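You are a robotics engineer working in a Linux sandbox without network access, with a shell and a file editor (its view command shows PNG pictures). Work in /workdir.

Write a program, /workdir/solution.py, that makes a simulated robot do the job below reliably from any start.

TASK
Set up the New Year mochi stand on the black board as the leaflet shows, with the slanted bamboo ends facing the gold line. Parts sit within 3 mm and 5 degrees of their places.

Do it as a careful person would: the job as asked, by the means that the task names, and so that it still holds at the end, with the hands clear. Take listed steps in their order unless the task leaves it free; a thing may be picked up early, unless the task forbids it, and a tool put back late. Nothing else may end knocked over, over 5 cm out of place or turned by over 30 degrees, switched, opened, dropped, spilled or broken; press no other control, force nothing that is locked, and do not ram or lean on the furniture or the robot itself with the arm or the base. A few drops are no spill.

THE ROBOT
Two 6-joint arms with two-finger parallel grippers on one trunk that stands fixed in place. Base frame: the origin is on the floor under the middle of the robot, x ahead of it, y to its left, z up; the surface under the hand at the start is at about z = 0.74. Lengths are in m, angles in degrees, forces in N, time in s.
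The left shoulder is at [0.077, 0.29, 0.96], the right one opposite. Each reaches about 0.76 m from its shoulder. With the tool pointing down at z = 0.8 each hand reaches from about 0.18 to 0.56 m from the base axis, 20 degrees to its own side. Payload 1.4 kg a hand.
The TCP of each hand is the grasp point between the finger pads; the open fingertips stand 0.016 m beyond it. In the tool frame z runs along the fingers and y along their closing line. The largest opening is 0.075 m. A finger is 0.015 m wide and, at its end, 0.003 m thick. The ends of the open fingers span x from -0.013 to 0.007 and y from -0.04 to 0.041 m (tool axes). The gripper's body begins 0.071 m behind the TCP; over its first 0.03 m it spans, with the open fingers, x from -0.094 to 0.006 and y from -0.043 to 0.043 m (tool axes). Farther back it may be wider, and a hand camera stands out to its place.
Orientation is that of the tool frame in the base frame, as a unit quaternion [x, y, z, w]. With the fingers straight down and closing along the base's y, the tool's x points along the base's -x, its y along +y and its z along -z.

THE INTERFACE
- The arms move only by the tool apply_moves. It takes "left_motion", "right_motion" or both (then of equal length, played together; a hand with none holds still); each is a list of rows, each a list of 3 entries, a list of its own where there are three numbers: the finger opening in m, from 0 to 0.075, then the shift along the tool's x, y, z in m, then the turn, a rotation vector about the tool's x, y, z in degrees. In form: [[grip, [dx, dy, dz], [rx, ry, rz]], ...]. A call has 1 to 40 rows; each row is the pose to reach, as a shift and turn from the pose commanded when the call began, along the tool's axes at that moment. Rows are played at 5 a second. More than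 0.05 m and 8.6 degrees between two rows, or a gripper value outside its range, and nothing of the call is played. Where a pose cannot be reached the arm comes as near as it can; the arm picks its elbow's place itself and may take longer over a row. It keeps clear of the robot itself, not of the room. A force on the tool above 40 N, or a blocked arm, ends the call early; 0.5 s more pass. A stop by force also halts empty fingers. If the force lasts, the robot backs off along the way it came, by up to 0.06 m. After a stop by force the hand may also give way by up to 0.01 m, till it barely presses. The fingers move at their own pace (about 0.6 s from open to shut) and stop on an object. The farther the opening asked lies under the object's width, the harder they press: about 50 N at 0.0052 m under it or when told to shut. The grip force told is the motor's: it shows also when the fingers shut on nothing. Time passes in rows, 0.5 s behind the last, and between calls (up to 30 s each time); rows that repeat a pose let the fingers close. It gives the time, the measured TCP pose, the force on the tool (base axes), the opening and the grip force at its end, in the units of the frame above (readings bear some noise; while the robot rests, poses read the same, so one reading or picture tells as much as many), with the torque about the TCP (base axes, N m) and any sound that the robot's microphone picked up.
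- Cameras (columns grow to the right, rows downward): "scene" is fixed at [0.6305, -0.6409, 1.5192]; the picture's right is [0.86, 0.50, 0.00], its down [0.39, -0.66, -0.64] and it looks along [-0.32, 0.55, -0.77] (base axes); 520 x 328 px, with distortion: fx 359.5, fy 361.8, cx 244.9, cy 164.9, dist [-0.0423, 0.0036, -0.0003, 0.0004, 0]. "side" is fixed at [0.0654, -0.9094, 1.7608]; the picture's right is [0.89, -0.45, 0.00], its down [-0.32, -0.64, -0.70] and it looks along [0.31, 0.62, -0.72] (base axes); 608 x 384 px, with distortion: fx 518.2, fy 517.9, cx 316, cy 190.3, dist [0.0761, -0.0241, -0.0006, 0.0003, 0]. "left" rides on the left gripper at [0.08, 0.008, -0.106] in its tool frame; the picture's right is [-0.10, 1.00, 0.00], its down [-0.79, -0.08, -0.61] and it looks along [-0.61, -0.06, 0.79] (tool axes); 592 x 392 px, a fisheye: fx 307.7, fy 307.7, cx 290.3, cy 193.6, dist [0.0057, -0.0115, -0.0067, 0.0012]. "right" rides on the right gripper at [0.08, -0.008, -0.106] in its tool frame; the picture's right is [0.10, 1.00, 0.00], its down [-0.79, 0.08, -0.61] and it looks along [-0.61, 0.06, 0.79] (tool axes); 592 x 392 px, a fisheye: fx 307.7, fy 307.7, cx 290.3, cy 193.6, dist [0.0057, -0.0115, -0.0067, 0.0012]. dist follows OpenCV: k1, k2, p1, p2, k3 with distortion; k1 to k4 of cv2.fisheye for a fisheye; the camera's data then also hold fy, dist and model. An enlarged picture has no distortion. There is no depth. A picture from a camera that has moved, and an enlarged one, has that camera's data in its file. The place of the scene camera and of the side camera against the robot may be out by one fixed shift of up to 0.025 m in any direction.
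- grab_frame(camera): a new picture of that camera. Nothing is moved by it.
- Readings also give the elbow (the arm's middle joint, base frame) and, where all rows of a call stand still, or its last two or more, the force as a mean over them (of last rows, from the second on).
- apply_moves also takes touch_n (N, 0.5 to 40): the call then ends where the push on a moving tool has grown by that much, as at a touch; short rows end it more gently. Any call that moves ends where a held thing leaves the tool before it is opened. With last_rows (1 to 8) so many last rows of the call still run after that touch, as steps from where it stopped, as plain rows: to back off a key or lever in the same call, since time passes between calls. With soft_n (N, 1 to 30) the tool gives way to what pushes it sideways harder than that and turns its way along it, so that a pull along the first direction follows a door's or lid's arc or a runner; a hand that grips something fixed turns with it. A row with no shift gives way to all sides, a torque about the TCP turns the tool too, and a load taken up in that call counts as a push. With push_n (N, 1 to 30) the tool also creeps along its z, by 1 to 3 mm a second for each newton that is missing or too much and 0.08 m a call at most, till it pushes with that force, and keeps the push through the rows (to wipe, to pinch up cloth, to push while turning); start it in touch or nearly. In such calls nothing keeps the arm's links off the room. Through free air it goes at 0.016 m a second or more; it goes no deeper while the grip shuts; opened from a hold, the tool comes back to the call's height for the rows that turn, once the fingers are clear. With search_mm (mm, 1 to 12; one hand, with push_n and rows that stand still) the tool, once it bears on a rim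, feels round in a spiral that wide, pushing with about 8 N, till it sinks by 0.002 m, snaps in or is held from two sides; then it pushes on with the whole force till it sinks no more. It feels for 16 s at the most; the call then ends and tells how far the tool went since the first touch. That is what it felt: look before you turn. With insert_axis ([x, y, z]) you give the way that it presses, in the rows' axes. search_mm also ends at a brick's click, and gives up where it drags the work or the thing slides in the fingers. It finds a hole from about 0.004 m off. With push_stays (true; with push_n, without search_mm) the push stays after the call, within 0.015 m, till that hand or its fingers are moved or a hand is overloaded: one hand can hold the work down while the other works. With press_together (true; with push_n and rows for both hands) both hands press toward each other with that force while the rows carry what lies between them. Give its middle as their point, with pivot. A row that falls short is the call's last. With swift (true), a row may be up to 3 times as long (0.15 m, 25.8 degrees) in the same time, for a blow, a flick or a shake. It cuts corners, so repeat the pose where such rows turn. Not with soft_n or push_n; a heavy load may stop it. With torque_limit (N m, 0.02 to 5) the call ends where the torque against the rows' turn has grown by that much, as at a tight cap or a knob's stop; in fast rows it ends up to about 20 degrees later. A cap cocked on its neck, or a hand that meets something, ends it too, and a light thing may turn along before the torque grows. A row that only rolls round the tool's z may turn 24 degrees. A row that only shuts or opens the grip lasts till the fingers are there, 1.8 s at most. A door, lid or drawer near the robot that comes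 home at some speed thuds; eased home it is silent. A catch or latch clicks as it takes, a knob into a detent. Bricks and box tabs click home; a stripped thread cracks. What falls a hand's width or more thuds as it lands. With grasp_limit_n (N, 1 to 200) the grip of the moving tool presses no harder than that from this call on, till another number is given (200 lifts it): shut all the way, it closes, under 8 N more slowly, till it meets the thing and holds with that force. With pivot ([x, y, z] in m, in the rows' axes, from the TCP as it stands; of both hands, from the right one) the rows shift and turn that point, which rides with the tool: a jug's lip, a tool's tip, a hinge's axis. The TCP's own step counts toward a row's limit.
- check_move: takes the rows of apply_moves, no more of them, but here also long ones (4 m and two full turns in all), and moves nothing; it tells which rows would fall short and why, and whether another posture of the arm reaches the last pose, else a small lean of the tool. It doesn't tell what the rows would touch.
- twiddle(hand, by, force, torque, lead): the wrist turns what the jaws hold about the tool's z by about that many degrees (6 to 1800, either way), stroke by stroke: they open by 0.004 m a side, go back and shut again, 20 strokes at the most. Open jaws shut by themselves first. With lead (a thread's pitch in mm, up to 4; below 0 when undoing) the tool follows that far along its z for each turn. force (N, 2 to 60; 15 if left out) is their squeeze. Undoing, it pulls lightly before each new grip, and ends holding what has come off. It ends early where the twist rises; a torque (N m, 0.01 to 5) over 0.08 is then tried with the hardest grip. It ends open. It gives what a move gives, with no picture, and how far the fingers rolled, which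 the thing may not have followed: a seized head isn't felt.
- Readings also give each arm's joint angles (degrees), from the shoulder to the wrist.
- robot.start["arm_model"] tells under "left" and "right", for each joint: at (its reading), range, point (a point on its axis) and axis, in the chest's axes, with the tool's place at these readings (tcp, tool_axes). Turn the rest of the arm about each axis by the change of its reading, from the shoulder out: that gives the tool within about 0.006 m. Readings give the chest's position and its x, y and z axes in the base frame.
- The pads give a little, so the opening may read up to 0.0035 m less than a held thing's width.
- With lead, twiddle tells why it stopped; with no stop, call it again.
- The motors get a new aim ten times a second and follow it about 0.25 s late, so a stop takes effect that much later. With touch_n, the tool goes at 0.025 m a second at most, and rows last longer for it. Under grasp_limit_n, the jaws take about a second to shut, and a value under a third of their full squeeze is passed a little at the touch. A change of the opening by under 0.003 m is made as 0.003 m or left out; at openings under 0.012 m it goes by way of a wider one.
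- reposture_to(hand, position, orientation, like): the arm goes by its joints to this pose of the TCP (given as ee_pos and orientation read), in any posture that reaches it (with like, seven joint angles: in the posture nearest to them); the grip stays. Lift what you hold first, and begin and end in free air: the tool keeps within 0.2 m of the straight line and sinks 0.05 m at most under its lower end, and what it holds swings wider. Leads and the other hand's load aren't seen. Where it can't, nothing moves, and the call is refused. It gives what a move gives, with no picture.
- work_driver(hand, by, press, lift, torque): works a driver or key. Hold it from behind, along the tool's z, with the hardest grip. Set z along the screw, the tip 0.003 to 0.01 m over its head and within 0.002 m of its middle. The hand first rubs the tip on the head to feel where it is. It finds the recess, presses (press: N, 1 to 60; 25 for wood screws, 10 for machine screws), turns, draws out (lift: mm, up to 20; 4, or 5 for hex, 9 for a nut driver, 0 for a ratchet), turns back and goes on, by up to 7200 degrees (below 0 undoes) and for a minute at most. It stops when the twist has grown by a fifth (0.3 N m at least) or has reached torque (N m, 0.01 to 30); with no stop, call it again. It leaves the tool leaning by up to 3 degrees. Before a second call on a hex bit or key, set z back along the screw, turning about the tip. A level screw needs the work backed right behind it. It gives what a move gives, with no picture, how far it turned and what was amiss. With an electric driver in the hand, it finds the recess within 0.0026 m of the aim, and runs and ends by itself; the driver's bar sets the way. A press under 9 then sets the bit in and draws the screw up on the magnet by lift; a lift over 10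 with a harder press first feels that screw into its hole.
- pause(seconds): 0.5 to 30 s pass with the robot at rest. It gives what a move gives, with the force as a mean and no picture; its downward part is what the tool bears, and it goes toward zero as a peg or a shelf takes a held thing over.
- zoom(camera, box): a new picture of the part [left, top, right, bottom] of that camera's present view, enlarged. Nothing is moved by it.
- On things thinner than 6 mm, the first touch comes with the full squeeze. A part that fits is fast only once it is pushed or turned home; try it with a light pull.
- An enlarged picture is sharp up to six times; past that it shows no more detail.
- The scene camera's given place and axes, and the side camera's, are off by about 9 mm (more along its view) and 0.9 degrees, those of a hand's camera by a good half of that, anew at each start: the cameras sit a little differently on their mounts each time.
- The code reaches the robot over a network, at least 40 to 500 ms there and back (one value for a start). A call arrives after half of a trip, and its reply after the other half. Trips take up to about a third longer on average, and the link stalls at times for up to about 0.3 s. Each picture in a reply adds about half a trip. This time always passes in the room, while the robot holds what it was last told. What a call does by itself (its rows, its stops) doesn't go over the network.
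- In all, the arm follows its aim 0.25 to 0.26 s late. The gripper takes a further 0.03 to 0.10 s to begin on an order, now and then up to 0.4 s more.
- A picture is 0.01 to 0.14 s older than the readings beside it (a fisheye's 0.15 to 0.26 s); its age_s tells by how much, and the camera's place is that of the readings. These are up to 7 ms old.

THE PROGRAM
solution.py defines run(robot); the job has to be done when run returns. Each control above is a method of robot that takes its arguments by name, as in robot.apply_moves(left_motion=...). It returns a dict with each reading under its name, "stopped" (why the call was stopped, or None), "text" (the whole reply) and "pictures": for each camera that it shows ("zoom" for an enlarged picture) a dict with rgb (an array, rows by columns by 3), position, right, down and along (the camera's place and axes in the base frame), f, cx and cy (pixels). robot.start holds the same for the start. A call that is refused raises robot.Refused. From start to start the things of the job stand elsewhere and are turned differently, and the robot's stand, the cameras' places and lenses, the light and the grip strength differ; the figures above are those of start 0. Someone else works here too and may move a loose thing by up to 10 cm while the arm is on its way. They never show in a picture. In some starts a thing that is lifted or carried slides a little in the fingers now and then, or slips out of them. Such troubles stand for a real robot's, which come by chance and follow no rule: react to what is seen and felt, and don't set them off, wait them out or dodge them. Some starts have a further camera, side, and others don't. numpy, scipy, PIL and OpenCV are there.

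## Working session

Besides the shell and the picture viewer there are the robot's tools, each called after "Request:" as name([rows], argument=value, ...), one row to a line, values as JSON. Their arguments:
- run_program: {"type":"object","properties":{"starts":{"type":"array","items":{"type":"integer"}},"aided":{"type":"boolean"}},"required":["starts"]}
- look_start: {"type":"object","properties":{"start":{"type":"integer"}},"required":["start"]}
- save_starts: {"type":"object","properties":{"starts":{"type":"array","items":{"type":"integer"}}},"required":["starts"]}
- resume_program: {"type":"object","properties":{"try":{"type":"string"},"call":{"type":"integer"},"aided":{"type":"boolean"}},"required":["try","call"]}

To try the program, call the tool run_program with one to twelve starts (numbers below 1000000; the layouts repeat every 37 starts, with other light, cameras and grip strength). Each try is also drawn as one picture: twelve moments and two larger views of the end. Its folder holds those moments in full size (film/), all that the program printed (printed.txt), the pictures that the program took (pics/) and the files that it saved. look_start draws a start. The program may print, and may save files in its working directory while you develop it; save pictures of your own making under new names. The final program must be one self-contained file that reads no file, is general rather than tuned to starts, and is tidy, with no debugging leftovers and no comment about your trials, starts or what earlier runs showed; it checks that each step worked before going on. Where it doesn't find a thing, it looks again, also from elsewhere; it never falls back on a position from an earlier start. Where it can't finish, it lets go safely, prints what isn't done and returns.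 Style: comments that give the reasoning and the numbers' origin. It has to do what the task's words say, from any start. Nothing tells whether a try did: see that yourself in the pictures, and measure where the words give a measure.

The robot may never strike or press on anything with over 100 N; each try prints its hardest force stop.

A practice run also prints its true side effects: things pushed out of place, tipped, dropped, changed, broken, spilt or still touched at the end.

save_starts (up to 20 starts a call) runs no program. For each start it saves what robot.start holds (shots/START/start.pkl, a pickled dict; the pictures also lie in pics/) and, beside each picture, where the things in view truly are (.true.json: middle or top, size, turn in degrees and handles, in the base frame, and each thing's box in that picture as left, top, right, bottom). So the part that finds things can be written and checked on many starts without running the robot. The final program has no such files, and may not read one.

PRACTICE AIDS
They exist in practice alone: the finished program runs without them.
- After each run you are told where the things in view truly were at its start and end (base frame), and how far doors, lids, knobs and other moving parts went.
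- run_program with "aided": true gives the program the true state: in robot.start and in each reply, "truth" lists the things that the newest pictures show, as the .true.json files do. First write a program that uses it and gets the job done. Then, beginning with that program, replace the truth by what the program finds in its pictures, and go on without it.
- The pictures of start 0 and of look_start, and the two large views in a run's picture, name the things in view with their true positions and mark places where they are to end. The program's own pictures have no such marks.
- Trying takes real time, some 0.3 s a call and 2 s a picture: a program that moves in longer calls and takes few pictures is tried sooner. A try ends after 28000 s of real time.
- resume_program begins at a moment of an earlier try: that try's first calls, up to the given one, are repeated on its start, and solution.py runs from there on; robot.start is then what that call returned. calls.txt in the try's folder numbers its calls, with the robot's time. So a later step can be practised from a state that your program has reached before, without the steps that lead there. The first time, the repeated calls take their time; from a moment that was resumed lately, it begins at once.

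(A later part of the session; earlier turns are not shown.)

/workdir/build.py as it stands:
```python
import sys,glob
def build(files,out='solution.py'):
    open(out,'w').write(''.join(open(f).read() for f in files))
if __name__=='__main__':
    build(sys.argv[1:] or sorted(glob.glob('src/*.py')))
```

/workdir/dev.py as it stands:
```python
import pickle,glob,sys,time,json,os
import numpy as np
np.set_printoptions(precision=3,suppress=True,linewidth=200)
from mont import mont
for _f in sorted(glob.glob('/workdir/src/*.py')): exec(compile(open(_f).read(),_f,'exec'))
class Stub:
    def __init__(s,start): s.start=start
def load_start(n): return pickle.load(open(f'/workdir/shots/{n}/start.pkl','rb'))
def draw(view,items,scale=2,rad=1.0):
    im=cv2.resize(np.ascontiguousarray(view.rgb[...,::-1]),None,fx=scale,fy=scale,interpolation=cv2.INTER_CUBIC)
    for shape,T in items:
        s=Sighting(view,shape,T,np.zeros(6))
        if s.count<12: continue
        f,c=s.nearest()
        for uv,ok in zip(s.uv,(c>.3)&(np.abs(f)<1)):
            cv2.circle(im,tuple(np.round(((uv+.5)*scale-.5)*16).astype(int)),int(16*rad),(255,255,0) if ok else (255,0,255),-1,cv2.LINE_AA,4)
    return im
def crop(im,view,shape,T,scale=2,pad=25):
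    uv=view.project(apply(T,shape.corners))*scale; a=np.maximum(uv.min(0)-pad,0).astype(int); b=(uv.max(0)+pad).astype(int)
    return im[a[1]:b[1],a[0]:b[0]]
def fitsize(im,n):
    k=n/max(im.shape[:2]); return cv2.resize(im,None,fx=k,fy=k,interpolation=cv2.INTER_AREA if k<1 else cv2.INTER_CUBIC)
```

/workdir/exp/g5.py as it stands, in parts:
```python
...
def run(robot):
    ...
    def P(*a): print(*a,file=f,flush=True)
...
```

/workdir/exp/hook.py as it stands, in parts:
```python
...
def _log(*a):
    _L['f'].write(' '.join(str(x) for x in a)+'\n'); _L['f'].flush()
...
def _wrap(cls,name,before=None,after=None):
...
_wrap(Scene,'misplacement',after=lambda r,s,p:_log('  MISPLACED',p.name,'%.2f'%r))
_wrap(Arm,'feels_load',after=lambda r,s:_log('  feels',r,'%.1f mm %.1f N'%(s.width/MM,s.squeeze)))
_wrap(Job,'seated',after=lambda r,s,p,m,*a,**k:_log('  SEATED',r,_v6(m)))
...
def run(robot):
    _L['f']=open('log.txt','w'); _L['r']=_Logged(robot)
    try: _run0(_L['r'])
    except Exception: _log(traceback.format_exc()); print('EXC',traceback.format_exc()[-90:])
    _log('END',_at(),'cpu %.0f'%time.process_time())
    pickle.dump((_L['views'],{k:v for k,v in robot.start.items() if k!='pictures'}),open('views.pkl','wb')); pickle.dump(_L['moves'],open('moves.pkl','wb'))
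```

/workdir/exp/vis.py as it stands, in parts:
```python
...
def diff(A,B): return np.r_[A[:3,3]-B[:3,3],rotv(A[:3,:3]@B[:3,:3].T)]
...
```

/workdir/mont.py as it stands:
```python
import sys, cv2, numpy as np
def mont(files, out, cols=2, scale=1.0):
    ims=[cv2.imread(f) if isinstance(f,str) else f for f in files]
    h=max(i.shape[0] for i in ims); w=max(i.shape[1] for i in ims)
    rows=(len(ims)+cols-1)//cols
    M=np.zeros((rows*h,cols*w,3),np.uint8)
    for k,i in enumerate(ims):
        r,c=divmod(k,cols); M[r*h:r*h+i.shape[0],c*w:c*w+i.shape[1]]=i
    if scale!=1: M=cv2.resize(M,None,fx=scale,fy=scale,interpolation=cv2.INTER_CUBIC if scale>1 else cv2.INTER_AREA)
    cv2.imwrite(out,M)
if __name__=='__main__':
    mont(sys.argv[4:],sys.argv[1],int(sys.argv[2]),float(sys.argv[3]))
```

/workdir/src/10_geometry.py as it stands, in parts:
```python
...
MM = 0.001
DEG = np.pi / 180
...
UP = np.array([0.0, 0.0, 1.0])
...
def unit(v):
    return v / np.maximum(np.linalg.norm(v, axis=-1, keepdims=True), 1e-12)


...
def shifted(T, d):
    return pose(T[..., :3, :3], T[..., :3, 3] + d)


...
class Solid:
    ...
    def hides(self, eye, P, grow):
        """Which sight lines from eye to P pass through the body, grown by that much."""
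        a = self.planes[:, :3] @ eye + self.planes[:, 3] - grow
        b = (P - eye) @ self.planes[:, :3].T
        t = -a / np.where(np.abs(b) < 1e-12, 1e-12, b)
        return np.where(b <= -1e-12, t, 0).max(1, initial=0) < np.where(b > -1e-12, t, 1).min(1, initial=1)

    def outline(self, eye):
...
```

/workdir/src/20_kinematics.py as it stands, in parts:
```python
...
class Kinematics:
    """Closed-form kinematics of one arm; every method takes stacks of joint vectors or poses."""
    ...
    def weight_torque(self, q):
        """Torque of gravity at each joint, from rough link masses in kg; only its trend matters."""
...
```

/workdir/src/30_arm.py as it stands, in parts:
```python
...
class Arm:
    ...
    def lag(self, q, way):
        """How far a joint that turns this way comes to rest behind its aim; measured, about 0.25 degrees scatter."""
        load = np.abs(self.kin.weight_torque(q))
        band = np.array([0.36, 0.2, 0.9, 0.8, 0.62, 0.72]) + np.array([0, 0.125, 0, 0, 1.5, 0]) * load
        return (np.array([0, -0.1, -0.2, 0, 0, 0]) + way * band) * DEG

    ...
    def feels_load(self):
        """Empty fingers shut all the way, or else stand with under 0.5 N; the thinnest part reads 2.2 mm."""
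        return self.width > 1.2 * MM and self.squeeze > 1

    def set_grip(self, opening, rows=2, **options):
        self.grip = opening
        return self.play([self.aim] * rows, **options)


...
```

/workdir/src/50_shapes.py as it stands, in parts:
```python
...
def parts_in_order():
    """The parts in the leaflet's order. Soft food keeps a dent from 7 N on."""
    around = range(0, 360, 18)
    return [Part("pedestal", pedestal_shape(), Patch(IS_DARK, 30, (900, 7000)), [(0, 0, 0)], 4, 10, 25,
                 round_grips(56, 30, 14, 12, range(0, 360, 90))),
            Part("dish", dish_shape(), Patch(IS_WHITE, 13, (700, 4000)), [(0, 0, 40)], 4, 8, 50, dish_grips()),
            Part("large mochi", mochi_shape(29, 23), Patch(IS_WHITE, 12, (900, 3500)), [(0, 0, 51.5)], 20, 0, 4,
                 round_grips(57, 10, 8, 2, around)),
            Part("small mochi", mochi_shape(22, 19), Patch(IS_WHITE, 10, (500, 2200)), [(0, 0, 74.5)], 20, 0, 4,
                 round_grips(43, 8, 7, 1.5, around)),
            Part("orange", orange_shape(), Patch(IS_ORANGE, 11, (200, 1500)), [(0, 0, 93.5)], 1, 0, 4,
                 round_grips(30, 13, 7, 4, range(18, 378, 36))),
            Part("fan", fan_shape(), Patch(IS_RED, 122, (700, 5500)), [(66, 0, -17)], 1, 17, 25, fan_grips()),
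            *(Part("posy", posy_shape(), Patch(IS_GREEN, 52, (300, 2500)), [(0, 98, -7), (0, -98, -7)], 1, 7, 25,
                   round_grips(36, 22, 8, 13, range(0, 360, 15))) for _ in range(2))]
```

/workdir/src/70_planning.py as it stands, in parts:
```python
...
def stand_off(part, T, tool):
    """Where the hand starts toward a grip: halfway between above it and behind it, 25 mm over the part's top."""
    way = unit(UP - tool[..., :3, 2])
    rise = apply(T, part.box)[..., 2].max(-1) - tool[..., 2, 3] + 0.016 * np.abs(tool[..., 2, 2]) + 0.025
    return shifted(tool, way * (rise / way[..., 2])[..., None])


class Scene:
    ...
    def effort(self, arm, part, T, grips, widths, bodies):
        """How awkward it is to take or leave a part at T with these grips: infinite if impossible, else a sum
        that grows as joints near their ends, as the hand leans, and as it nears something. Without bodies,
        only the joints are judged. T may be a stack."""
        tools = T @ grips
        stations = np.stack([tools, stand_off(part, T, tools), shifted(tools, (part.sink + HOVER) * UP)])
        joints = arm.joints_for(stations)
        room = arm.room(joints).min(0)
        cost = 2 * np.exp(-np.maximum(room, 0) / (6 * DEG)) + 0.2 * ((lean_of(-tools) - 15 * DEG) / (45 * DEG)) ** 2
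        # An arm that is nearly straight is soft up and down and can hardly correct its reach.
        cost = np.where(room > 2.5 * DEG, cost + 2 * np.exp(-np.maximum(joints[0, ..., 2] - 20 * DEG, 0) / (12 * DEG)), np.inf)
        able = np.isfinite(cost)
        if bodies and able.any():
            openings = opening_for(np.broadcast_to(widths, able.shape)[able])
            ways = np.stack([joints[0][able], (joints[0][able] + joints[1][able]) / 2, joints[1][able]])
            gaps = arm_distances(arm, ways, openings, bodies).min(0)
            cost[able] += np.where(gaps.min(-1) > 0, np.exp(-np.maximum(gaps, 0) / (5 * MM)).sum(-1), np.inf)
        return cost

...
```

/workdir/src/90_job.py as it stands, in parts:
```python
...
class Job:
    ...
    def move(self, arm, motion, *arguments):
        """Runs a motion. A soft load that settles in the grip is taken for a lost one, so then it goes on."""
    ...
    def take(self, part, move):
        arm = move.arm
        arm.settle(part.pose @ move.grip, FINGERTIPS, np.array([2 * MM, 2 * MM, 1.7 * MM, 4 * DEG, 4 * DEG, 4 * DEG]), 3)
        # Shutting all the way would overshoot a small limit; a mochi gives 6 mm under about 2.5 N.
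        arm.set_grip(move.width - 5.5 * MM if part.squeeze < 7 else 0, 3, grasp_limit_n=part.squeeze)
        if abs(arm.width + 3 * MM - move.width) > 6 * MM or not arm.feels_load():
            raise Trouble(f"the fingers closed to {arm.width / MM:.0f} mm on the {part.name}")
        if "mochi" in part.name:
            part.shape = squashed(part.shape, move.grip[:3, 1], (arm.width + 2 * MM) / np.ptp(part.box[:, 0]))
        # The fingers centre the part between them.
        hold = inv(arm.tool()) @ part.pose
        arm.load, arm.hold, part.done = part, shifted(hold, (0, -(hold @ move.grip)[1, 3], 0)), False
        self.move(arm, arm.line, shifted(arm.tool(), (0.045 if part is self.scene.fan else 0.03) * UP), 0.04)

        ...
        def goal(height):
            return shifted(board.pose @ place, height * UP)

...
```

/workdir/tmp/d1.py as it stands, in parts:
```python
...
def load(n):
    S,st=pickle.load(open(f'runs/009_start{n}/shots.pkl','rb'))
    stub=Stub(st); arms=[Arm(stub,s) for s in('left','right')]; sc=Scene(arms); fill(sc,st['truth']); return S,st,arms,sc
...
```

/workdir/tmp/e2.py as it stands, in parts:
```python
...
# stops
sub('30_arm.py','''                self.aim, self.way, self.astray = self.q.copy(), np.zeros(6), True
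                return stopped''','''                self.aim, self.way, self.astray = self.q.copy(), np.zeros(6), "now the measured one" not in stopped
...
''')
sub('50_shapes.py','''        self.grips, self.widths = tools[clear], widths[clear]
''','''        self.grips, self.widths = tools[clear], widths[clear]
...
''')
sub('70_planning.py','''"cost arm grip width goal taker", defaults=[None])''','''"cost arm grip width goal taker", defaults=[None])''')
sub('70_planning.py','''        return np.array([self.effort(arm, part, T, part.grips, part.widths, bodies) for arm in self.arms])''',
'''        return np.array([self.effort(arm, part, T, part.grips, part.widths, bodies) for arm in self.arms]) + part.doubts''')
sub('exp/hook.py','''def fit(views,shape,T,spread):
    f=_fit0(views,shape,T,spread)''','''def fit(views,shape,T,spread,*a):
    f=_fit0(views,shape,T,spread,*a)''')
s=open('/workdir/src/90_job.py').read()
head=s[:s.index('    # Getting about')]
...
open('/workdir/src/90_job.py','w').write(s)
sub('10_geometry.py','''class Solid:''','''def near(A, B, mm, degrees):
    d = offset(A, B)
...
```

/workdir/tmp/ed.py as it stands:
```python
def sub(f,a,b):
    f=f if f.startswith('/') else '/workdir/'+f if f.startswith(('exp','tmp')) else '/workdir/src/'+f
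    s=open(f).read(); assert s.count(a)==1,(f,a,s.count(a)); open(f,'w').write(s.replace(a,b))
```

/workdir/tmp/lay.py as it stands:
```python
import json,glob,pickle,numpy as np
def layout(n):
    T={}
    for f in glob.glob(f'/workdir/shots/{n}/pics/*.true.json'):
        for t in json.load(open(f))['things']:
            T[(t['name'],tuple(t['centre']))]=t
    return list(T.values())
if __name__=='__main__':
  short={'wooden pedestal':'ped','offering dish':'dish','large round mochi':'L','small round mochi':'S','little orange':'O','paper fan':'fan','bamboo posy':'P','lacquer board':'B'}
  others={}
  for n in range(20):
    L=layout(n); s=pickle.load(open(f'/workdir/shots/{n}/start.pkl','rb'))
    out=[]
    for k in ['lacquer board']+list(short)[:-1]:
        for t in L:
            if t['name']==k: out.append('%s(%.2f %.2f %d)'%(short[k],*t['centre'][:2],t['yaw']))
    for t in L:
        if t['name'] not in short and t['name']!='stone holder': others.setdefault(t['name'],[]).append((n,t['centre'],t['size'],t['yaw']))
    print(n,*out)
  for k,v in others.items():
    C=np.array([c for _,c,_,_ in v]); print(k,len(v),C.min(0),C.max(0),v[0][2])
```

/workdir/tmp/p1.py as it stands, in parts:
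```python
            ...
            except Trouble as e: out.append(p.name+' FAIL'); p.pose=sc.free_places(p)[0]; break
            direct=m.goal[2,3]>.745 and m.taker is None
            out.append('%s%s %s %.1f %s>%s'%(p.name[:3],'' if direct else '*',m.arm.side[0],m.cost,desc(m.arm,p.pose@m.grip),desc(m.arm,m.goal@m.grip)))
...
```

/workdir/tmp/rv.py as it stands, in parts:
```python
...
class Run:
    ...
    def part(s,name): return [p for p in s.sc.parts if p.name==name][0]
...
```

```bash
cd /workdir && cat > tmp/m3.py <<'EOF'
import sys; sys.path.insert(0,'/workdir')
from dev import *
def data():
    D={}
    st=load_start(0)
    for f in sorted(glob.glob('/workdir/runs/01[2-9]_start*/moves.pkl')+glob.glob('/workdir/runs/02*_start*/moves.pkl')):
        for m in pickle.load(open(f,'rb')):
            if m['stopped'] or len(m['path'])<2: continue
            kin=Kinematics(st,m['side']); P=np.vstack([m['at0'],m['path']]); way=m['way1']
            # length of the last monotonic run per joint
            d=np.diff(P,axis=0); run=np.zeros(6)
            for j in range(6):
                for x in d[::-1,j]:
                    if x*way[j]<-1e-5: break
                    run[j]+=abs(x)
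            D.setdefault((f.split('/')[-2],m['side']),[]).append(dict(by=m['by'],way=way,run=run/DEG,lag=(m['aim1']-m['q1'])/DEG,tau=kin.weight_torque(m['q1']),q=m['q1']/DEG,miss=(m['at1']-m['path'][-1])/DEG,last=np.abs(d[-2:]).sum(0)/DEG,load=m['load'],sign=kin.sign))
    return D
if __name__=='__main__':
    D=data()
    for j in range(6):
        print('joint',j+1)
        rows=[]
        for k,L in D.items():
            S=[m for m in L if m['run'][j]>2 and m['by'] in('travel','approach','line')]
            if len(S)<6: continue
            w=np.array([m['way'][j] for m in S]); t=np.array([m['tau'][j] for m in S]); y=np.array([m['lag'][j] for m in S]); s=np.array([{'travel':0,'line':0,'approach':1}[m['by']] for m in S])
            rows.append((k,w,t,y,s))
        w,t,y,s=(np.concatenate([r[i] for r in rows]) for i in range(1,5))
        F=lambda w,t,s:np.c_[w*0+1,t,w,w*np.abs(t),w*s]
        c=np.linalg.lstsq(F(w,t,s),y,rcond=None)[0]; print('  n',len(y),'tau range',t.min().round(2),t.max().round(2),'global',c,'rms %.2f'%np.std(y-F(w,t,s)@c), 'approach rms %.2f'%np.std((y-F(w,t,s)@c)[s==1]))
        for name,G in (('bias',lambda w,t:np.c_[w*0+1]),('tau',lambda w,t:np.c_[t]),('way',lambda w,t:np.c_[w]),('bias+way',lambda w,t:np.c_[w*0+1,w]),('tau+waytau',lambda w,t:np.c_[t,w*np.abs(t)]),('all',lambda w,t:np.c_[w*0+1,t,w,w*np.abs(t)])):
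            res=[];cs=[];dof=0
            for k,w_,t_,y_,s_ in rows:
                r=y_-F(w_,t_,s_)@c; A=G(w_,t_); x=np.linalg.lstsq(A,r,rcond=None)[0]; res.append(r-A@x); cs.append(x); dof+=len(r)-np.linalg.matrix_rank(A)
            print('    per-arm',name,'rms %.2f'%np.sqrt(np.sum(np.concatenate(res)**2)/dof),'spread',np.std(cs,0))
EOF
python3 tmp/m3.py
```

```text
joint 1
  n 271 tau range 0.0 0.0 global [-0.033 -0.     0.311  0.     0.267] rms 0.25 approach rms 0.27
    per-arm bias rms 0.25 spread [0.095]
    per-arm tau rms 0.25 spread [0.]
    per-arm way rms 0.25 spread [0.09]
    per-arm bias+way rms 0.24 spread [0.096 0.091]
    per-arm tau+waytau rms 0.25 spread [0. 0.]
    per-arm all rms 0.24 spread [0.096 0.    0.091 0.   ]
joint 2
  n 360 tau range 2.85 14.4 global [ 0.151 -0.049  0.241  0.127  0.081] rms 0.29 approach rms 0.23
    per-arm bias rms 0.27 spread [0.117]
    per-arm tau rms 0.26 spread [0.015]
    per-arm way rms 0.28 spread [0.088]
    per-arm bias+way rms 0.27 spread [0.12  0.088]
    per-arm tau+waytau rms 0.26 spread [0.016 0.009]
    per-arm all rms 0.24 spread [0.401 0.057 0.304 0.031]
joint 3
  n 325 tau range 2.89 6.42 global [-0.542  0.064  0.686  0.062  0.009] rms 0.48 approach rms 0.32
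    per-arm bias rms 0.47 spread [0.169]
    per-arm tau rms 0.47 spread [0.032]
    per-arm way rms 0.47 spread [0.194]
    per-arm bias+way rms 0.46 spread [0.16  0.186]
    per-arm tau+waytau rms 0.46 spread [0.03  0.034]
    per-arm all rms 0.49 spread [2.125 0.383 2.121 0.383]
joint 4
  n 451 tau range -0.24 1.1 global [-0.096 -0.102  0.712  0.462 -0.051] rms 0.43 approach rms 0.35
    per-arm bias rms 0.43 spread [0.117]
    per-arm tau rms 0.43 spread [0.31]
    per-arm way rms 0.42 spread [0.142]
    per-arm bias+way rms 0.42 spread [0.119 0.145]
    per-arm tau+waytau rms 0.40 spread [0.383 0.449]
    per-arm all rms 0.42 spread [0.25  0.497 0.297 0.709]
joint 5
  n 154 tau range -0.22 0.22 global [ 0.033  0.664  0.693  2.579 -0.207] rms 0.23 approach rms 0.23
    per-arm bias rms 0.23 spread [0.079]
    per-arm tau rms 0.22 spread [1.6]
    per-arm way rms 0.21 spread [0.124]
    per-arm bias+way rms 0.20 spread [0.079 0.127]
    per-arm tau+waytau rms 0.20 spread [105.371 104.742]
    per-arm all rms 0.19 spread [ 0.083 69.281  0.173 68.509]
joint 6
  n 194 tau range -0.0 0.0 global [  0.032 -10.707   0.683  50.308   0.19 ] rms 0.24 approach rms 0.29
    per-arm bias rms 0.23 spread [0.097]
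    per-arm tau rms 0.24 spread [183.366]
    per-arm way rms 0.23 spread [0.11]
    per-arm bias+way rms 0.22 spread [0.092 0.107]
    per-arm tau+waytau rms 0.23 spread [7598.473 7564.946]
    per-arm all rms 0.22 spread [   0.121 3901.465    0.214 3981.141]
```

```bash
cd /workdir && cat > tmp/m4.py <<'EOF'
from m3 import *
D=data(); L=[m for v in D.values() for m in v]
for j in range(6):
    S=[m for m in L if m['run'][j]>1 and m['by']=='approach']
    w=np.array([m['way'][j] for m in S]); t=np.array([m['tau'][j] for m in S]); y=np.array([m['lag'][j] for m in S]); ms=np.array([m['miss'][j] for m in S])
    F=np.c_[w*0+1,w,w*np.abs(t)] if j in(1,3,4) else np.c_[w*0+1,w]
    c=np.linalg.lstsq(F,y,rcond=None)[0]; print(j+1,len(y),c,'rms %.2f'%np.std(y-F@c),'miss rms %.2f'%np.sqrt(np.mean(ms**2)),'miss*way %.2f'%np.mean(ms*w))
EOF
python3 tmp/m4.py; /usr/bin/time -v python3 tmp/d5.py 19 2>&1 | egrep "Maximum res|User time"; python3 - <<'EOF'
import resource,subprocess,sys
subprocess.run([sys.executable,'/workdir/tmp/d5.py','19'],stdout=subprocess.DEVNULL); print(resource.getrusage(resource.RUSAGE_CHILDREN).ru_maxrss/1e3)
EOF
python3 - <<'EOF'
import resource,subprocess,sys
subprocess.run([sys.executable,'/workdir/tmp/p1.py','19'],stdout=subprocess.DEVNULL,cwd='/workdir'); print(resource.getrusage(resource.RUSAGE_CHILDREN).ru_maxrss/1e3)
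EOF
```

```text
1 17 [0.078 0.495] rms 0.22 miss rms 0.25 miss*way -0.13
2 81 [-0.425  0.849  0.081] rms 0.22 miss rms 0.28 miss*way 0.09
3 72 [-0.056  0.88 ] rms 0.30 miss rms 0.34 miss*way -0.08
4 101 [-0.377  0.377  0.554] rms 0.36 miss rms 0.44 miss*way -0.21
5 8 [0.053 0.575 3.307] rms 0.33 miss rms 0.28 miss*way -0.08
6 20 [0.05  0.832] rms 0.26 miss rms 0.31 miss*way -0.15
1476.232
300.092
```

```bash
cd /workdir && cat > tmp/e3.py <<'EOF'
from ed import sub
sub('10_geometry.py','''        a = self.planes[:, :3] @ eye + self.planes[:, 3] - grow
        b = (P - eye) @ self.planes[:, :3].T
        t = -a / np.where(np.abs(b) < 1e-12, 1e-12, b)
        return np.where(b <= -1e-12, t, 0).max(1, initial=0) < np.where(b > -1e-12, t, 1).min(1, initial=1)
''','''        middle, radius = (self.low + self.high) / 2 - eye, np.linalg.norm(self.high - self.low) / 2 + 2 * abs(grow)
        hidden = (unit(P - eye) @ middle) ** 2 > middle @ middle - radius ** 2  # only lines through its bounding ball can
        if hidden.any():
            a = self.planes[:, :3] @ eye + self.planes[:, 3] - grow
            b = (P[hidden] - eye) @ self.planes[:, :3].T
            t = -a / np.where(np.abs(b) < 1e-12, 1e-12, b)
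            hidden[hidden] = np.where(b <= -1e-12, t, 0).max(1, initial=0) < np.where(b > -1e-12, t, 1).min(1, initial=1)
        return hidden
''')
sub('30_arm.py','''        band = np.array([0.36, 0.2, 0.9, 0.8, 0.62, 0.72]) + np.array([0, 0.125, 0, 0, 1.5, 0]) * load
        return (np.array([0, -0.1, -0.2, 0, 0, 0]) + way * band) * DEG''','''        band = np.array([0.48, 0.4, 0.9, 0.55, 0.52, 0.8]) + np.array([0, 0.12, 0, 0.5, 2.6, 0]) * load
        return (np.array([0, -0.32, -0.1, -0.2, 0, 0]) + way * band) * DEG''')
sub('70_planning.py','''        stations = np.stack([tools, stand_off(''','''        # The grip is judged a little raised, as the fingertips may brush what the part stands on.
        stations = np.stack([shifted(tools, 3 * MM * UP), stand_off(''')
sub('90_job.py','''        # Shutting all the way would overshoot a small limit; a mochi gives 6 mm under about 2.5 N.
        arm.set_grip(move.width - 5.5 * MM if part.squeeze < 7 else 0, 3, grasp_limit_n=part.squeeze)
        if abs(arm.width + 3 * MM - move.width) > 6 * MM or not arm.feels_load():''','''        if part.squeeze < 7:  # from close by, the fingers meet soft food more slowly
            arm.set_grip(move.width + 4 * MM, grasp_limit_n=part.squeeze)
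        arm.set_grip(0, 3, grasp_limit_n=part.squeeze)
        if not (arm.feels_load() and 0.75 * move.width - 2 * MM < arm.width < move.width + 4 * MM):''')
sub('50_shapes.py','''[(0, 0, 51.5)], 20, 0, 4,''','''[(0, 0, 51.5)], 20, 0, 3,''')
sub('50_shapes.py','''[(0, 0, 74.5)], 20, 0, 4,''','''[(0, 0, 74.5)], 20, 0, 3,''')
sub('30_arm.py','''        """Empty fingers shut all the way, or else stand with under 0.5 N; the thinnest part reads 2.2 mm."""
        return self.width > 1.2 * MM and self.squeeze > 1''','''        """Empty fingers shut all the way; the thinnest part reads 2.2 mm."""
        return self.width > 1.2 * MM''')
sub('tmp/p1.py','m.goal[2,3]>.745','m.goal[2,3]>.7405')
sub('exp/hook.py','''_wrap(Arm,'feels_load',after=lambda r,s:_log('  feels',r,'%.1f mm %.1f N'%(s.width/MM,s.squeeze)))''','''_wrap(Arm,'feels_load',after=lambda r,s:r or _log('  feels',r,'%.1f mm %.1f N'%(s.width/MM,s.squeeze)))''')
sub('exp/hook.py','''print('EXC',traceback.format_exc()[-90:])''','''print('EXC',traceback.format_exc().split('\\n')[-2][-70:])''')
EOF
cd tmp && python3 e3.py && cd .. && python3 - <<'EOF'
import resource,subprocess,sys,time
t=time.time(); print(subprocess.run([sys.executable,'/workdir/tmp/d5.py','19'],capture_output=True,text=True).stdout[-600:]); print(resource.getrusage(resource.RUSAGE_CHILDREN).ru_maxrss/1e3,time.time()-t)
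EOF
(python3 tmp/p1.py 0 1 2 3 4 5 6 7 8 9 > tmp/pa.txt & python3 tmp/p1.py 10 11 12 13 14 15 16 17 18 19 > tmp/pb.txt; wait); cat tmp/pa.txt tmp/pb.txt | sed 's/°//g' | cut -d'|' -f3-7
```

```text
19 True [4, 4] 1s leaf 1 -1 -0 | fan 0.90 3 -0° | dis 0.91 1 -0° | pos 0.85 0 -4° | pos 0.76 0 0° | ora 1.00 1 -2° | lar 0.95 1 6° | sma 0.95 1 -9° | ped 0.96 1 0° 9s

304.588 10.466726303100586
 lar r 1.0 19/38>19/53 | sma r 0.7 19/60>19/51 | ora r 0.8 19/27>19/12 | fan r 0.3 40/17>40/20 | pos l 0.5 19/38>19/16 
 lar r 1.1 40/54>40/48 | sma r 0.8 29/64>29/39 | ora l 0.9 19/50>19/8 | fan FAIL | pos l 0.4 40/34>40/52 
 lar r 1.0 29/44>29/58 | sma r 0.7 19/49>19/41 | ora r 0.5 29/71>29/52 | fan FAIL | pos l 0.7 19/37>19/24 
 lar r 1.0 19/41>19/41 | sma r 0.8 29/49>29/62 | ora l 0.5 19/56>19/39 | fan r 0.3 45/44>45/41 | pos l 0.4 29/37>29/63 
 lar r 1.0 19/40>19/53 | sma r 0.7 19/55>19/51 | ora r 0.7 40/19>40/45 | fan l 1.8 85/19>85/22 | pos l 1.3 0/44>0/25 
 lar r 1.0 29/57>29/54 | sma r 0.7 29/62>29/54 | ora r 2.0 19/19>19/15 | fan FAIL | pos l 0.5 40/35>40/60 
 lar r 1.1 40/44>40/48 | sma r 0.8 29/45>29/39 | ora r 0.6 40/57>40/55 | fan FAIL | pos l 0.3 19/47>19/21 
 lar r 1.0 19/56>19/48 | sma r 0.7 19/36>19/48 | ora r 1.3 0/37>0/16 | fan r 0.3 45/40>45/39 | pos r 0.4 19/39>19/35 
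 lar r 1.0 29/57>29/68 | sma r 0.7 19/54>19/51 | ora r 0.5 10/52>10/29 | fan r 0.4 29/27>29/18 | pos l 0.4 40/53>40/53 
 lar r 1.1 29/60>29/62 | sma r 0.7 19/53>19/48 | ora r 0.5 19/50>19/43 | fan r 0.6 35/27>35/12 | pos r 0.4 40/64>40/52 
 lar r 1.0 19/54>19/48 | sma r 0.7 19/39>19/48 | ora r 0.5 29/58>29/58 | fan r 0.7 45/23>45/13 | pos l 0.4 19/18>19/22 
 lar r 1.1 29/53>29/48 | sma r 0.7 29/73>29/53 | ora r 0.6 40/53>40/43 | fan FAIL | pos l 0.4 40/45>40/54 
 lar r 1.1 29/57>29/39 | sma l 0.7 29/64>29/61 | ora l 0.7 19/45>19/27 | fan FAIL | pos l 0.8 40/51>40/43 
 lar r 1.0 19/30>19/48 | sma r 0.7 19/38>19/48 | ora r 0.6 29/52>29/44 | fan FAIL | pos l 0.4 19/39>19/22 
 lar r 1.8 19/23>19/24 | sma r 0.7 19/39>19/48 | ora r 0.5 19/48>19/43 | fan r 0.4 45/37>45/39 | pos l 0.7 0/49>0/30 
 lar r 1.0 29/59>29/54 | sma r 0.7 29/49>29/54 | ora r 0.5 29/45>29/52 | fan* r 3.2 50/36>50/38 (l 0.38 -0.12 0.80 0; 85/32>85/18) | pos l 0.4 40/66>40/54 
 lar r 1.5 40/28>40/64 | sma r 0.7 19/58>19/48 | ora r 1.0 10/14>10/22 | fan r 0.4 40/33>40/34 | pos l 0.7 0/50>0/30 
 lar r 1.1 29/47>29/48 | sma r 0.7 29/46>29/54 | ora r 0.8 40/28>40/65 | fan FAIL | pos r 0.6 29/37>29/58 
 lar r 1.1 29/45>29/48 | sma l 0.7 29/68>29/56 | ora l 0.6 40/28>40/45 | fan r 0.6 65/29>65/27 | pos l 0.4 29/46>29/67 
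 lar l 1.0 19/39>19/54 | sma l 0.7 19/50>19/52 | ora l 0.7 10/50>10/23 | fan l 0.9 65/30>65/23 | pos l 0.3 19/52>19/28 
```

```bash
cd /workdir && python3 build.py src/*.py exp/hook.py && cat > tmp/sumr.py <<'EOF'
# compact summary of a run's logs
import sys,glob,re
for d in sorted(glob.glob(f'/workdir/runs/{sys.argv[1]}_start*'),key=lambda d:int(d.split('start')[1])):
    if len(sys.argv)>2 and d.split('start')[1] not in sys.argv[2:]: continue
    out=[]; last=''
    for l in open(d+'/log.txt'):
        l=l.rstrip()
        if l.startswith('PLAN'):
            m=re.match(r'PLAN (.*) @(\d+) t\d+ (\w)\w+ cost (\S+)',l); out.append('| %s@%s%s%s'%(m.group(1)[:3],m.group(2),m.group(3),'*' if ('-22.0]' in l or 'handover' in l) else ''))
        elif 'measure' in l:
            last=l
            if 'NONE' in l: out.append('NONE')
        elif 'SEATED False' in l: out.append('unseated')
        elif 'MISPLACED' in l:
            m=re.search(r'est-truth (\S+) (\S+)',last); out.append(l.split()[-1]+('(%s,%s)'%m.groups() if m else ''))
        elif 'board False' in l: out.append('nb')
        elif '!!' in l: out.append('!'+('left' if 'left the tool' in l else l[6:90]))
        elif l.startswith(('TROUBLE','END','NOTE')) or 'Error' in l: out.append('<'+l[:110]+'>')
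    print(d.split('start')[1],' '.join(out))
EOF
```

```text
(no output)
```

Request:
run_program(starts=[0,16,18], aided=true)

```text
start 0: the program ran to its end; ended at 463 s after 295 calls; force stops 0; side effects: none; picture: runs/016_start0/film.png
truly, at the start (base frame, m): wooden pedestal middle [0.487, 0.238, 0.764], turned 9.0 degrees; offering dish middle [0.378, 0.134, 0.753], turned -95.0 degrees; large round mochi middle [0.344, -0.281, 0.751], turned -64.0 degrees; small round mochi middle [0.45, -0.319, 0.749], turned 103.0 degrees; little orange middle [0.328, -0.056, 0.752], turned 90.0 degrees; paper fan middle [0.547, -0.341, 0.827], turned -122.0 degrees; bamboo posy middle [0.321, 0.301, 0.791], turned -132.0 degrees; bamboo posy middle [0.347, -0.435, 0.791], turned -126.0 degrees; lacquer board middle [0.458, -0.095, 0.756], turned -90.0 degrees
truly, at the end (base frame, m): wooden pedestal middle [0.452, -0.095, 0.786], turned 90.0 degrees; offering dish middle [0.453, -0.095, 0.815], turned -180.0 degrees; large round mochi middle [0.45, -0.095, 0.825], turned 154.0 degrees; small round mochi middle [0.451, -0.096, 0.846], turned 103.0 degrees; little orange middle [0.452, -0.094, 0.868], turned -90.0 degrees; paper fan middle [0.518, -0.095, 0.825], turned -92.0 degrees; bamboo posy middle [0.452, 0.002, 0.806], turned -90.0 degrees; bamboo posy middle [0.452, -0.194, 0.806], turned -90.0 degrees; thumb nut middle [0.352, 0.535, 0.749], turned 90.0 degrees; thumb nut middle [0.352, 0.615, 0.749], turned 90.0 degrees; wooden pusher middle [0.442, 0.515, 0.768], turned 90.0 degrees; wooden pusher middle [0.442, 0.6, 0.768], turned 90.0 degrees; teacup lid middle [0.32, -0.74, 0.755], turned 90.0 degrees; wooden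 pusher middle [0.522, 0.565, 0.768], turned 90.0 degrees; stone holder middle [0.548, -0.342, 0.757], turned -122.0 degrees; wooden saucer middle [0.42, -0.83, 0.748], turned 90.0 degrees

start 16: the program ran to its end; ended at 353 s after 237 calls; force stops 0; side effects: ny fan is still touched; picture: runs/016_start16/film.png
truly, at the start (base frame, m): wooden pedestal middle [0.544, 0.346, 0.764], turned 9.0 degrees; offering dish middle [0.512, 0.191, 0.753], turned 0.0 degrees; large round mochi middle [0.659, -0.239, 0.751], turned -22.0 degrees; small round mochi middle [0.417, -0.443, 0.749], turned -168.0 degrees; little orange middle [0.334, -0.06, 0.752], turned 74.0 degrees; paper fan middle [0.448, -0.237, 0.827], turned -99.0 degrees; bamboo posy middle [0.385, 0.179, 0.791], turned 142.0 degrees; bamboo posy middle [0.531, -0.297, 0.791], turned -178.0 degrees; lacquer board middle [0.458, -0.045, 0.756], turned -90.0 degrees; teacup lid middle [0.32, -0.69, 0.755], turned 90.0 degrees; stone holder middle [0.45, -0.237, 0.757], turned -99.0 degrees; blue teacup middle [0.29, -0.8, 0.773], turned 90.0 degrees; mochi stand leaflet middle [0.704, 0.033, 0.873], turned -88.0 degrees
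truly, at the end (base frame, m): wooden pedestal middle [0.452, -0.045, 0.786], turned 0.0 degrees; offering dish middle [0.451, -0.044, 0.815], turned 0.0 degrees; large round mochi middle [0.452, -0.045, 0.825], turned -74.0 degrees; small round mochi middle [0.451, -0.045, 0.846], turned -116.0 degrees; little orange middle [0.451, -0.046, 0.868], turned -89.0 degrees; paper fan middle [0.526, -0.082, 0.863], turned -87.0 degrees; bamboo posy middle [0.385, 0.179, 0.791], turned 142.0 degrees; bamboo posy middle [0.531, -0.297, 0.791], turned -178.0 degrees; lacquer board middle [0.458, -0.045, 0.756], turned -90.0 degrees; mochi stand leaflet middle [0.704, 0.033, 0.873], turned -88.0 degrees; stone holder middle [0.45, -0.237, 0.757], turned -99.0 degrees; thumb nut middle [0.352, 0.585, 0.749], turned 90.0 degrees; thumb nut middle [0.352, 0.665, 0.749], turned 90.0 degrees; wooden pusher middle [0.442, 0.565, 0.768], turned 90.0 degrees; wooden pusher middle [0.442, 0.65, 0.768], turned 90.0 degrees; wooden pusher middle [0.522, 0.615, 0.768], turned 90.0 degrees
EXC <run_path>.Trouble: the fan won't go into its place

start 18: the program ran to its end; ended at 68 s after 33 calls; force stops 0; side effects: ny pedestal is still touched; picture: runs/016_start18/film.png
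truly, at the start (base frame, m): wooden pedestal middle [0.371, 0.17, 0.764], turned -46.0 degrees; offering dish middle [0.525, 0.334, 0.753], turned 172.0 degrees; large round mochi middle [0.389, -0.184, 0.751], turned -148.0 degrees; small round mochi middle [0.371, -0.03, 0.749], turned -134.0 degrees; little orange middle [0.353, 0.073, 0.752], turned 137.0 degrees; paper fan middle [0.502, -0.196, 0.827], turned -116.0 degrees; bamboo posy middle [0.399, 0.39, 0.791], turned -81.0 degrees; bamboo posy middle [0.686, -0.258, 0.791], turned -18.0 degrees; lacquer board middle [0.508, 0.005, 0.756], turned -90.0 degrees; stone holder middle [0.503, -0.197, 0.757], turned -116.0 degrees
truly, at the end (base frame, m): wooden pedestal middle [0.499, 0.004, 0.799], turned 1.0 degrees; offering dish middle [0.525, 0.334, 0.753], turned 172.0 degrees; large round mochi middle [0.389, -0.184, 0.751], turned -148.0 degrees; small round mochi middle [0.371, -0.03, 0.749], turned -134.0 degrees; little orange middle [0.353, 0.073, 0.752], turned 137.0 degrees; paper fan middle [0.502, -0.196, 0.827], turned -116.0 degrees; bamboo posy middle [0.399, 0.39, 0.791], turned -81.0 degrees; bamboo posy middle [0.686, -0.258, 0.791], turned -18.0 degrees; lacquer board middle [0.508, 0.005, 0.756], turned -90.0 degrees; stone holder middle [0.503, -0.197, 0.757], turned -116.0 degrees; mochi stand leaflet middle [0.753, 0.11, 0.873], turned -103.0 degrees; teacup lid middle [0.37, -0.64, 0.755], turned 90.0 degrees; blue teacup middle [0.34, -0.75, 0.773], turned 90.0 degrees; wooden saucer middle [0.47, -0.73, 0.748], turned 90.0 degrees
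EXC <run_path>.Trouble: the pedestal isn't in the hand as it should be
```

```bash
cd /workdir && python3 tmp/sumr.py 016
```

```text
0 | ped@20l 0.13(0.4,0.0) | dis@47r 0.27(-0.3,-0.2) | lar@71r 1.01(0.1,0.9) | lar@95r 0.74(-0.6,0.5) | lar@116r 0.67(0.1,0.6) | lar@137r 0.69(-0.0,0.8) | sma@154r 1.17(-0.2,0.8) | sma@176r 0.52(-0.4,1.0) | ora@193r 0.30(0.3,-0.2) | fan@220r 0.36(-0.2,0.4) | pos@245r 0.44(0.3,-0.3) | pos@267l 0.11(0.1,0.7) <END @295 t463 cpu 41>
16 | ped@20l 0.24(0.7,0.0) | dis@47l 0.73(0.9,1.0) | dis@73r 0.30(0.5,-0.3) | lar@94r 0.24(-0.4,0.2) | sma@115r 0.58(-0.5,-0.5) | ora@133r 0.80(0.8,-0.0) | ora@159r 0.16(0.6,0.8) | fan@180r unseated unseated unseated unseated <TROUBLE @237 t353 the fan won't go into its place> <END @237 t353 cpu 28>
18 | ped@20l NONE NONE <TROUBLE @33 t68 the pedestal isn't in the hand as it should be> <END @33 t68 cpu 12>
```

```bash
cd /workdir && sed -n '/PLAN ped/,$p' runs/016_start18/log.txt | grep -v '^  File\|^    ' | cut -c1-150; echo; sed -n '/PLAN fan/,/TROUBLE/p' runs/016_start16/log.txt | cut -c1-150 | head -32; echo; sed -n '/PLAN large/,/PLAN small/p' runs/016_start0/log.txt | cut -c1-150 | head -36
```

```text
PLAN pedestal @20 t35 left cost 0.2 30/40 > 29/49 goal [0.0, -0.0, 0.0] 
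  measure pedestal @24 t54 q0.85 n286 [1.8 1.3 -1.5 | 0.3 -0.1 -0.1] est-truth 1.8 0.5 z-0.3 yaw -0.3 lean 0.3/0
  approach @25 t59 [1.7 0.7 1.5 | -0.3 -0.2 0.4]
  measure pedestal @27 t59 q0.83 n263 [0.1 -0.7 0.3 | -0.5 -0.2 0.0] est-truth 1.8 0.0 z-0.0 yaw -0.2 lean 0.5/0
  grip @28 t62 0.0 -> 55.6 mm 22.5 N
  board True q0.94 n402 seen [1.8 1.1 0.5 | -0.0 0.0 -0.0] drift [-0.3 -0.2 -0.0 | -0.0 0.0 0.0]
  measure pedestal @32 t68 q0.27 n211 NONE
  measure pedestal @33 t68 q0.47 n199 NONE
TROUBLE @33 t68 the pedestal isn't in the hand as it should be
Traceback (most recent call last):
<run_path>.Trouble: the pedestal isn't in the hand as it should be

END @33 t68 cpu 12

PLAN fan @180 t277 right cost 0.3 39/32 > 40/37 goal [66.0, 0.0, -17.0] 
  measure fan @183 t282 q0.72 n286 [0.2 1.4 0.8 | -0.2 -0.4 0.1] est-truth 0.3 1.2 z-0.2 yaw -0.3 lean 0.9/1
  approach @184 t286 [0.2 -1.3 -0.1 | -0.3 0.1 -0.3]
  measure fan @186 t286 q0.78 n288 [0.3 0.3 0.8 | -0.2 -0.0 -0.1] est-truth 0.6 1.7 z0.6 yaw -0.4 lean 1.0/1
  grip @187 t288 0.0 -> 2.5 mm 25.0 N
  board True q0.96 n373 seen [0.5 -0.7 -0.2 | -0.0 0.1 -0.2] drift [-0.2 0.3 0.1 | -0.0 -0.1 0.2]
  measure fan @191 t296 q1.00 n116 [-0.6 1.1 -0.4 | 0.4 -0.0 0.5] est-truth -0.4 2.6 z-0.1 yaw 1.2 lean 0.2/0
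  board True q0.97 n367 seen [-0.8 0.4 0.1 | -0.0 0.1 0.1] drift [0.3 -0.1 -0.0 | 0.0 -0.1 0.2]
  measure fan @194 t298 q0.96 n120 [-0.2 0.9 -0.5 | 1.0 0.1 1.4] est-truth -0.3 2.3 z-0.2 yaw 2.5 lean 1.2/0
  approach @195 t301 [0.9 0.1 1.9 | 0.1 -0.4 0.2]
  nudge [0.1 -0.2 2.2 | -0.0 0.1 -0.4]
  board True q0.97 n370 seen [-0.1 0.6 0.0 | 0.1 0.1 0.0] drift [0.2 -0.5 -0.0 | -0.0 -0.1 0.1]
  measure fan @199 t306 q0.96 n113 [-3.3 -0.2 1.0 | -1.2 1.5 -0.6] est-truth -0.6 12.4 z7.5 yaw 1.3 lean 3.2/7
  SEATED False [-1.7 21.7 18.5 | 3.1 1.0 0.3]
  board True q0.96 n384 seen [-0.0 -0.7 -0.1 | -0.0 0.0 -0.0] drift [0.2 0.2 0.1 | 0.0 -0.1 0.1]
  measure fan @202 t309 q1.00 n103 [1.7 0.0 1.4 | -1.6 -0.8 -1.1] est-truth -0.9 15.1 z9.9 yaw 1.1 lean 2.4/10
  board True q0.96 n395 seen [0.1 0.4 -0.0 | 0.0 -0.0 -0.0] drift [0.0 -0.3 0.1 | 0.0 -0.0 0.2]
  measure fan @205 t311 q1.00 n100 [0.1 -0.0 0.4 | -0.4 -0.1 -0.2] est-truth -1.2 15.8 z9.6 yaw 0.6 lean 0.7/8
  approach @206 t314 [-0.4 0.7 0.5 | -0.1 0.1 0.2]
  nudge [-0.6 1.1 -0.1 | 0.2 0.0 0.2]
  nudge [-0.2 0.9 -0.2 | 0.3 -0.0 0.3]
  nudge [-0.2 0.9 -0.1 | 0.4 -0.0 0.4]
  nudge [-0.1 1.2 -0.2 | 0.5 -0.0 0.4]
  board True q0.94 n426 seen [-0.0 0.1 -0.0 | 0.0 0.1 0.1] drift [0.0 -0.3 0.1 | -0.0 -0.1 0.1]
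  measure fan @213 t323 q0.99 n100 [-2.8 -0.3 0.0 | 0.0 1.3 -0.9] est-truth -1.4 19.8 z12.7 yaw -0.4 lean 3.3/10
  SEATED False [0.4 14.1 21.7 | 3.1 1.0 -1.4]
  board True q0.97 n413 seen [0.1 -0.3 -0.0 | -0.0 -0.0 -0.0] drift [-0.1 -0.0 0.1 | 0.0 -0.1 0.1]
  measure fan @216 t326 q1.00 n99 [2.0 0.1 0.1 | -0.2 -0.9 -0.3] est-truth -2.0 20.6 z13.4 yaw -0.5 lean 2.0/14
  board True q0.97 n404 seen [-0.1 0.4 -0.0 | 0.1 -0.0 -0.0] drift [0.0 -0.4 0.1 | -0.0 -0.0 0.1]
  measure fan @219 t327 q1.00 n99 [0.1 -0.0 0.0 | -0.2 -0.0 -0.2] est-truth -1.6 21.1 z12.4 yaw -1.2 lean 0.5/13
  approach @220 t331 [0.7 -0.3 -0.8 | -0.2 -0.1 -0.1]
  nudge [-1.5 1.7 0.7 | 0.4 0.5 -0.4]

PLAN large mochi @71 t131 right cost 1.2 20/37 > 19/52 goal [0.0, 0.0, 51.0] 
  measure large mochi @74 t137 q0.89 n137 [-0.7 0.2 2.3 | -0.2 0.0 -0.0] est-truth 0.7 0.2 z0.4 yaw 0.0 lean 0.2/0
  approach @75 t141 [-0.5 -0.4 -0.3 | -0.2 -0.1 -0.1]
  measure large mochi @77 t141 q0.95 n137 [0.1 0.1 0.5 | 0.2 -0.0 -0.0] est-truth 0.8 0.2 z0.8 yaw 0.0 lean 0.0/0
  grip @78 t143 61.0 -> 60.9 mm 0.1 N
  grip @79 t144 0.0 -> 51.7 mm 2.5 N
  board True q0.96 n618 seen [0.1 -0.3 -0.0 | 0.1 -0.1 -0.1] drift [0.0 0.1 0.1 | -0.0 0.0 0.1]
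  measure large mochi @83 t151 q0.59 n94 [-1.7 2.3 -2.3 | -0.2 -0.6 0.0] est-truth -1.2 2.4 z3.0 yaw 0.0 lean 0.3/2
  board True q0.96 n613 seen [0.0 -0.3 0.1 | -0.0 -0.0 -0.0] drift [0.0 0.2 0.0 | 0.0 0.0 0.0]
  measure large mochi @86 t153 q0.54 n90 [0.6 -4.0 -1.0 | -0.6 -0.5 -0.0] est-truth -0.0 -1.8 z2.2 yaw 0.0 lean 0.8/2
  board True q0.96 n610 seen [-0.0 -0.0 -0.1 | 0.0 0.0 0.1] drift [0.1 0.2 0.1 | -0.0 0.0 -0.0]
  measure large mochi @89 t154 q0.57 n90 [2.8 1.2 -2.1 | -0.7 -0.6 -0.0] est-truth 2.0 -0.4 z-0.1 yaw 0.0 lean 0.9/2
  approach @90 t158 [-0.2 -1.0 0.1 | -0.1 -0.3 -0.1]
  nudge [-0.3 0.6 1.2 | 0.6 -0.1 -1.1]
  SEATED True [-0.3 0.6 2.7 | 0.6 -0.1 -1.1]
  grip @92 t161 71.0 -> 71.6 mm 0.0 N
  board True q0.96 n660 seen [-0.5 -0.1 -0.5 | -0.0 0.0 -0.1] drift [0.3 0.1 0.2 | -0.0 0.0 0.0]
  measure large mochi @95 t163 q0.91 n137 [-2.9 1.0 0.8 | 0.2 0.4 0.0] est-truth 0.1 0.9 z0.3 yaw 0.0 lean 0.4/0
  MISPLACED large mochi 1.01
PLAN large mochi @95 t163 right cost 1.2 19/52 > 19/52 goal [0.0, 0.0, 51.0] 
  board True q0.96 n660 seen [0.1 0.2 -0.2 | 0.1 -0.0 -0.0] drift [-0.0 -0.1 0.2 | -0.0 0.0 0.0]
  measure large mochi @98 t166 q0.87 n137 [-0.3 -0.0 0.2 | -0.1 0.2 0.0] est-truth -0.1 0.9 z0.5 yaw 0.0 lean 0.6/0
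  approach @99 t171 [-0.2 -2.0 -0.5 | -0.2 -0.2 0.1]
  board True q0.94 n610 seen [0.0 0.2 0.2 | -0.1 -0.1 0.1] drift [-0.0 -0.2 0.0 | 0.0 0.1 -0.0]
  measure large mochi @101 t171 q0.95 n137 [-0.1 -0.2 0.1 | -0.0 -0.2 -0.0] est-truth -0.3 0.8 z0.6 yaw 0.0 lean 0.3/0
  nudge [-0.2 -2.3 -1.4 | -0.0 0.3 0.0]
  nudge [-0.2 -2.1 -1.4 | 0.1 0.3 -0.0]
  nudge [-0.2 -2.0 -1.5 | 0.1 0.3 0.1]
  grip @105 t177 61.0 -> 61.6 mm 0.4 N
  grip @106 t178 0.0 -> 51.4 mm 2.5 N
  board True q0.96 n602 seen [-0.1 0.5 -0.0 | -0.2 0.0 -0.1] drift [0.0 -0.5 0.0 | 0.2 -0.0 0.1]
  measure large mochi @110 t182 q0.91 n94 [2.0 0.6 -0.9 | -0.2 -1.0 0.0] est-truth 0.8 -0.1 z-0.1 yaw 0.0 lean 0.6/0
  approach @111 t185 [1.0 0.1 1.2 | 0.2 -0.4 -0.1]
  nudge [-0.1 -0.6 -1.4 | 0.1 0.1 -0.1]
  SEATED True [-0.1 -0.6 0.1 | 0.1 0.1 -0.1]
  grip @113 t188 71.0 -> 71.2 mm 0.2 N
```

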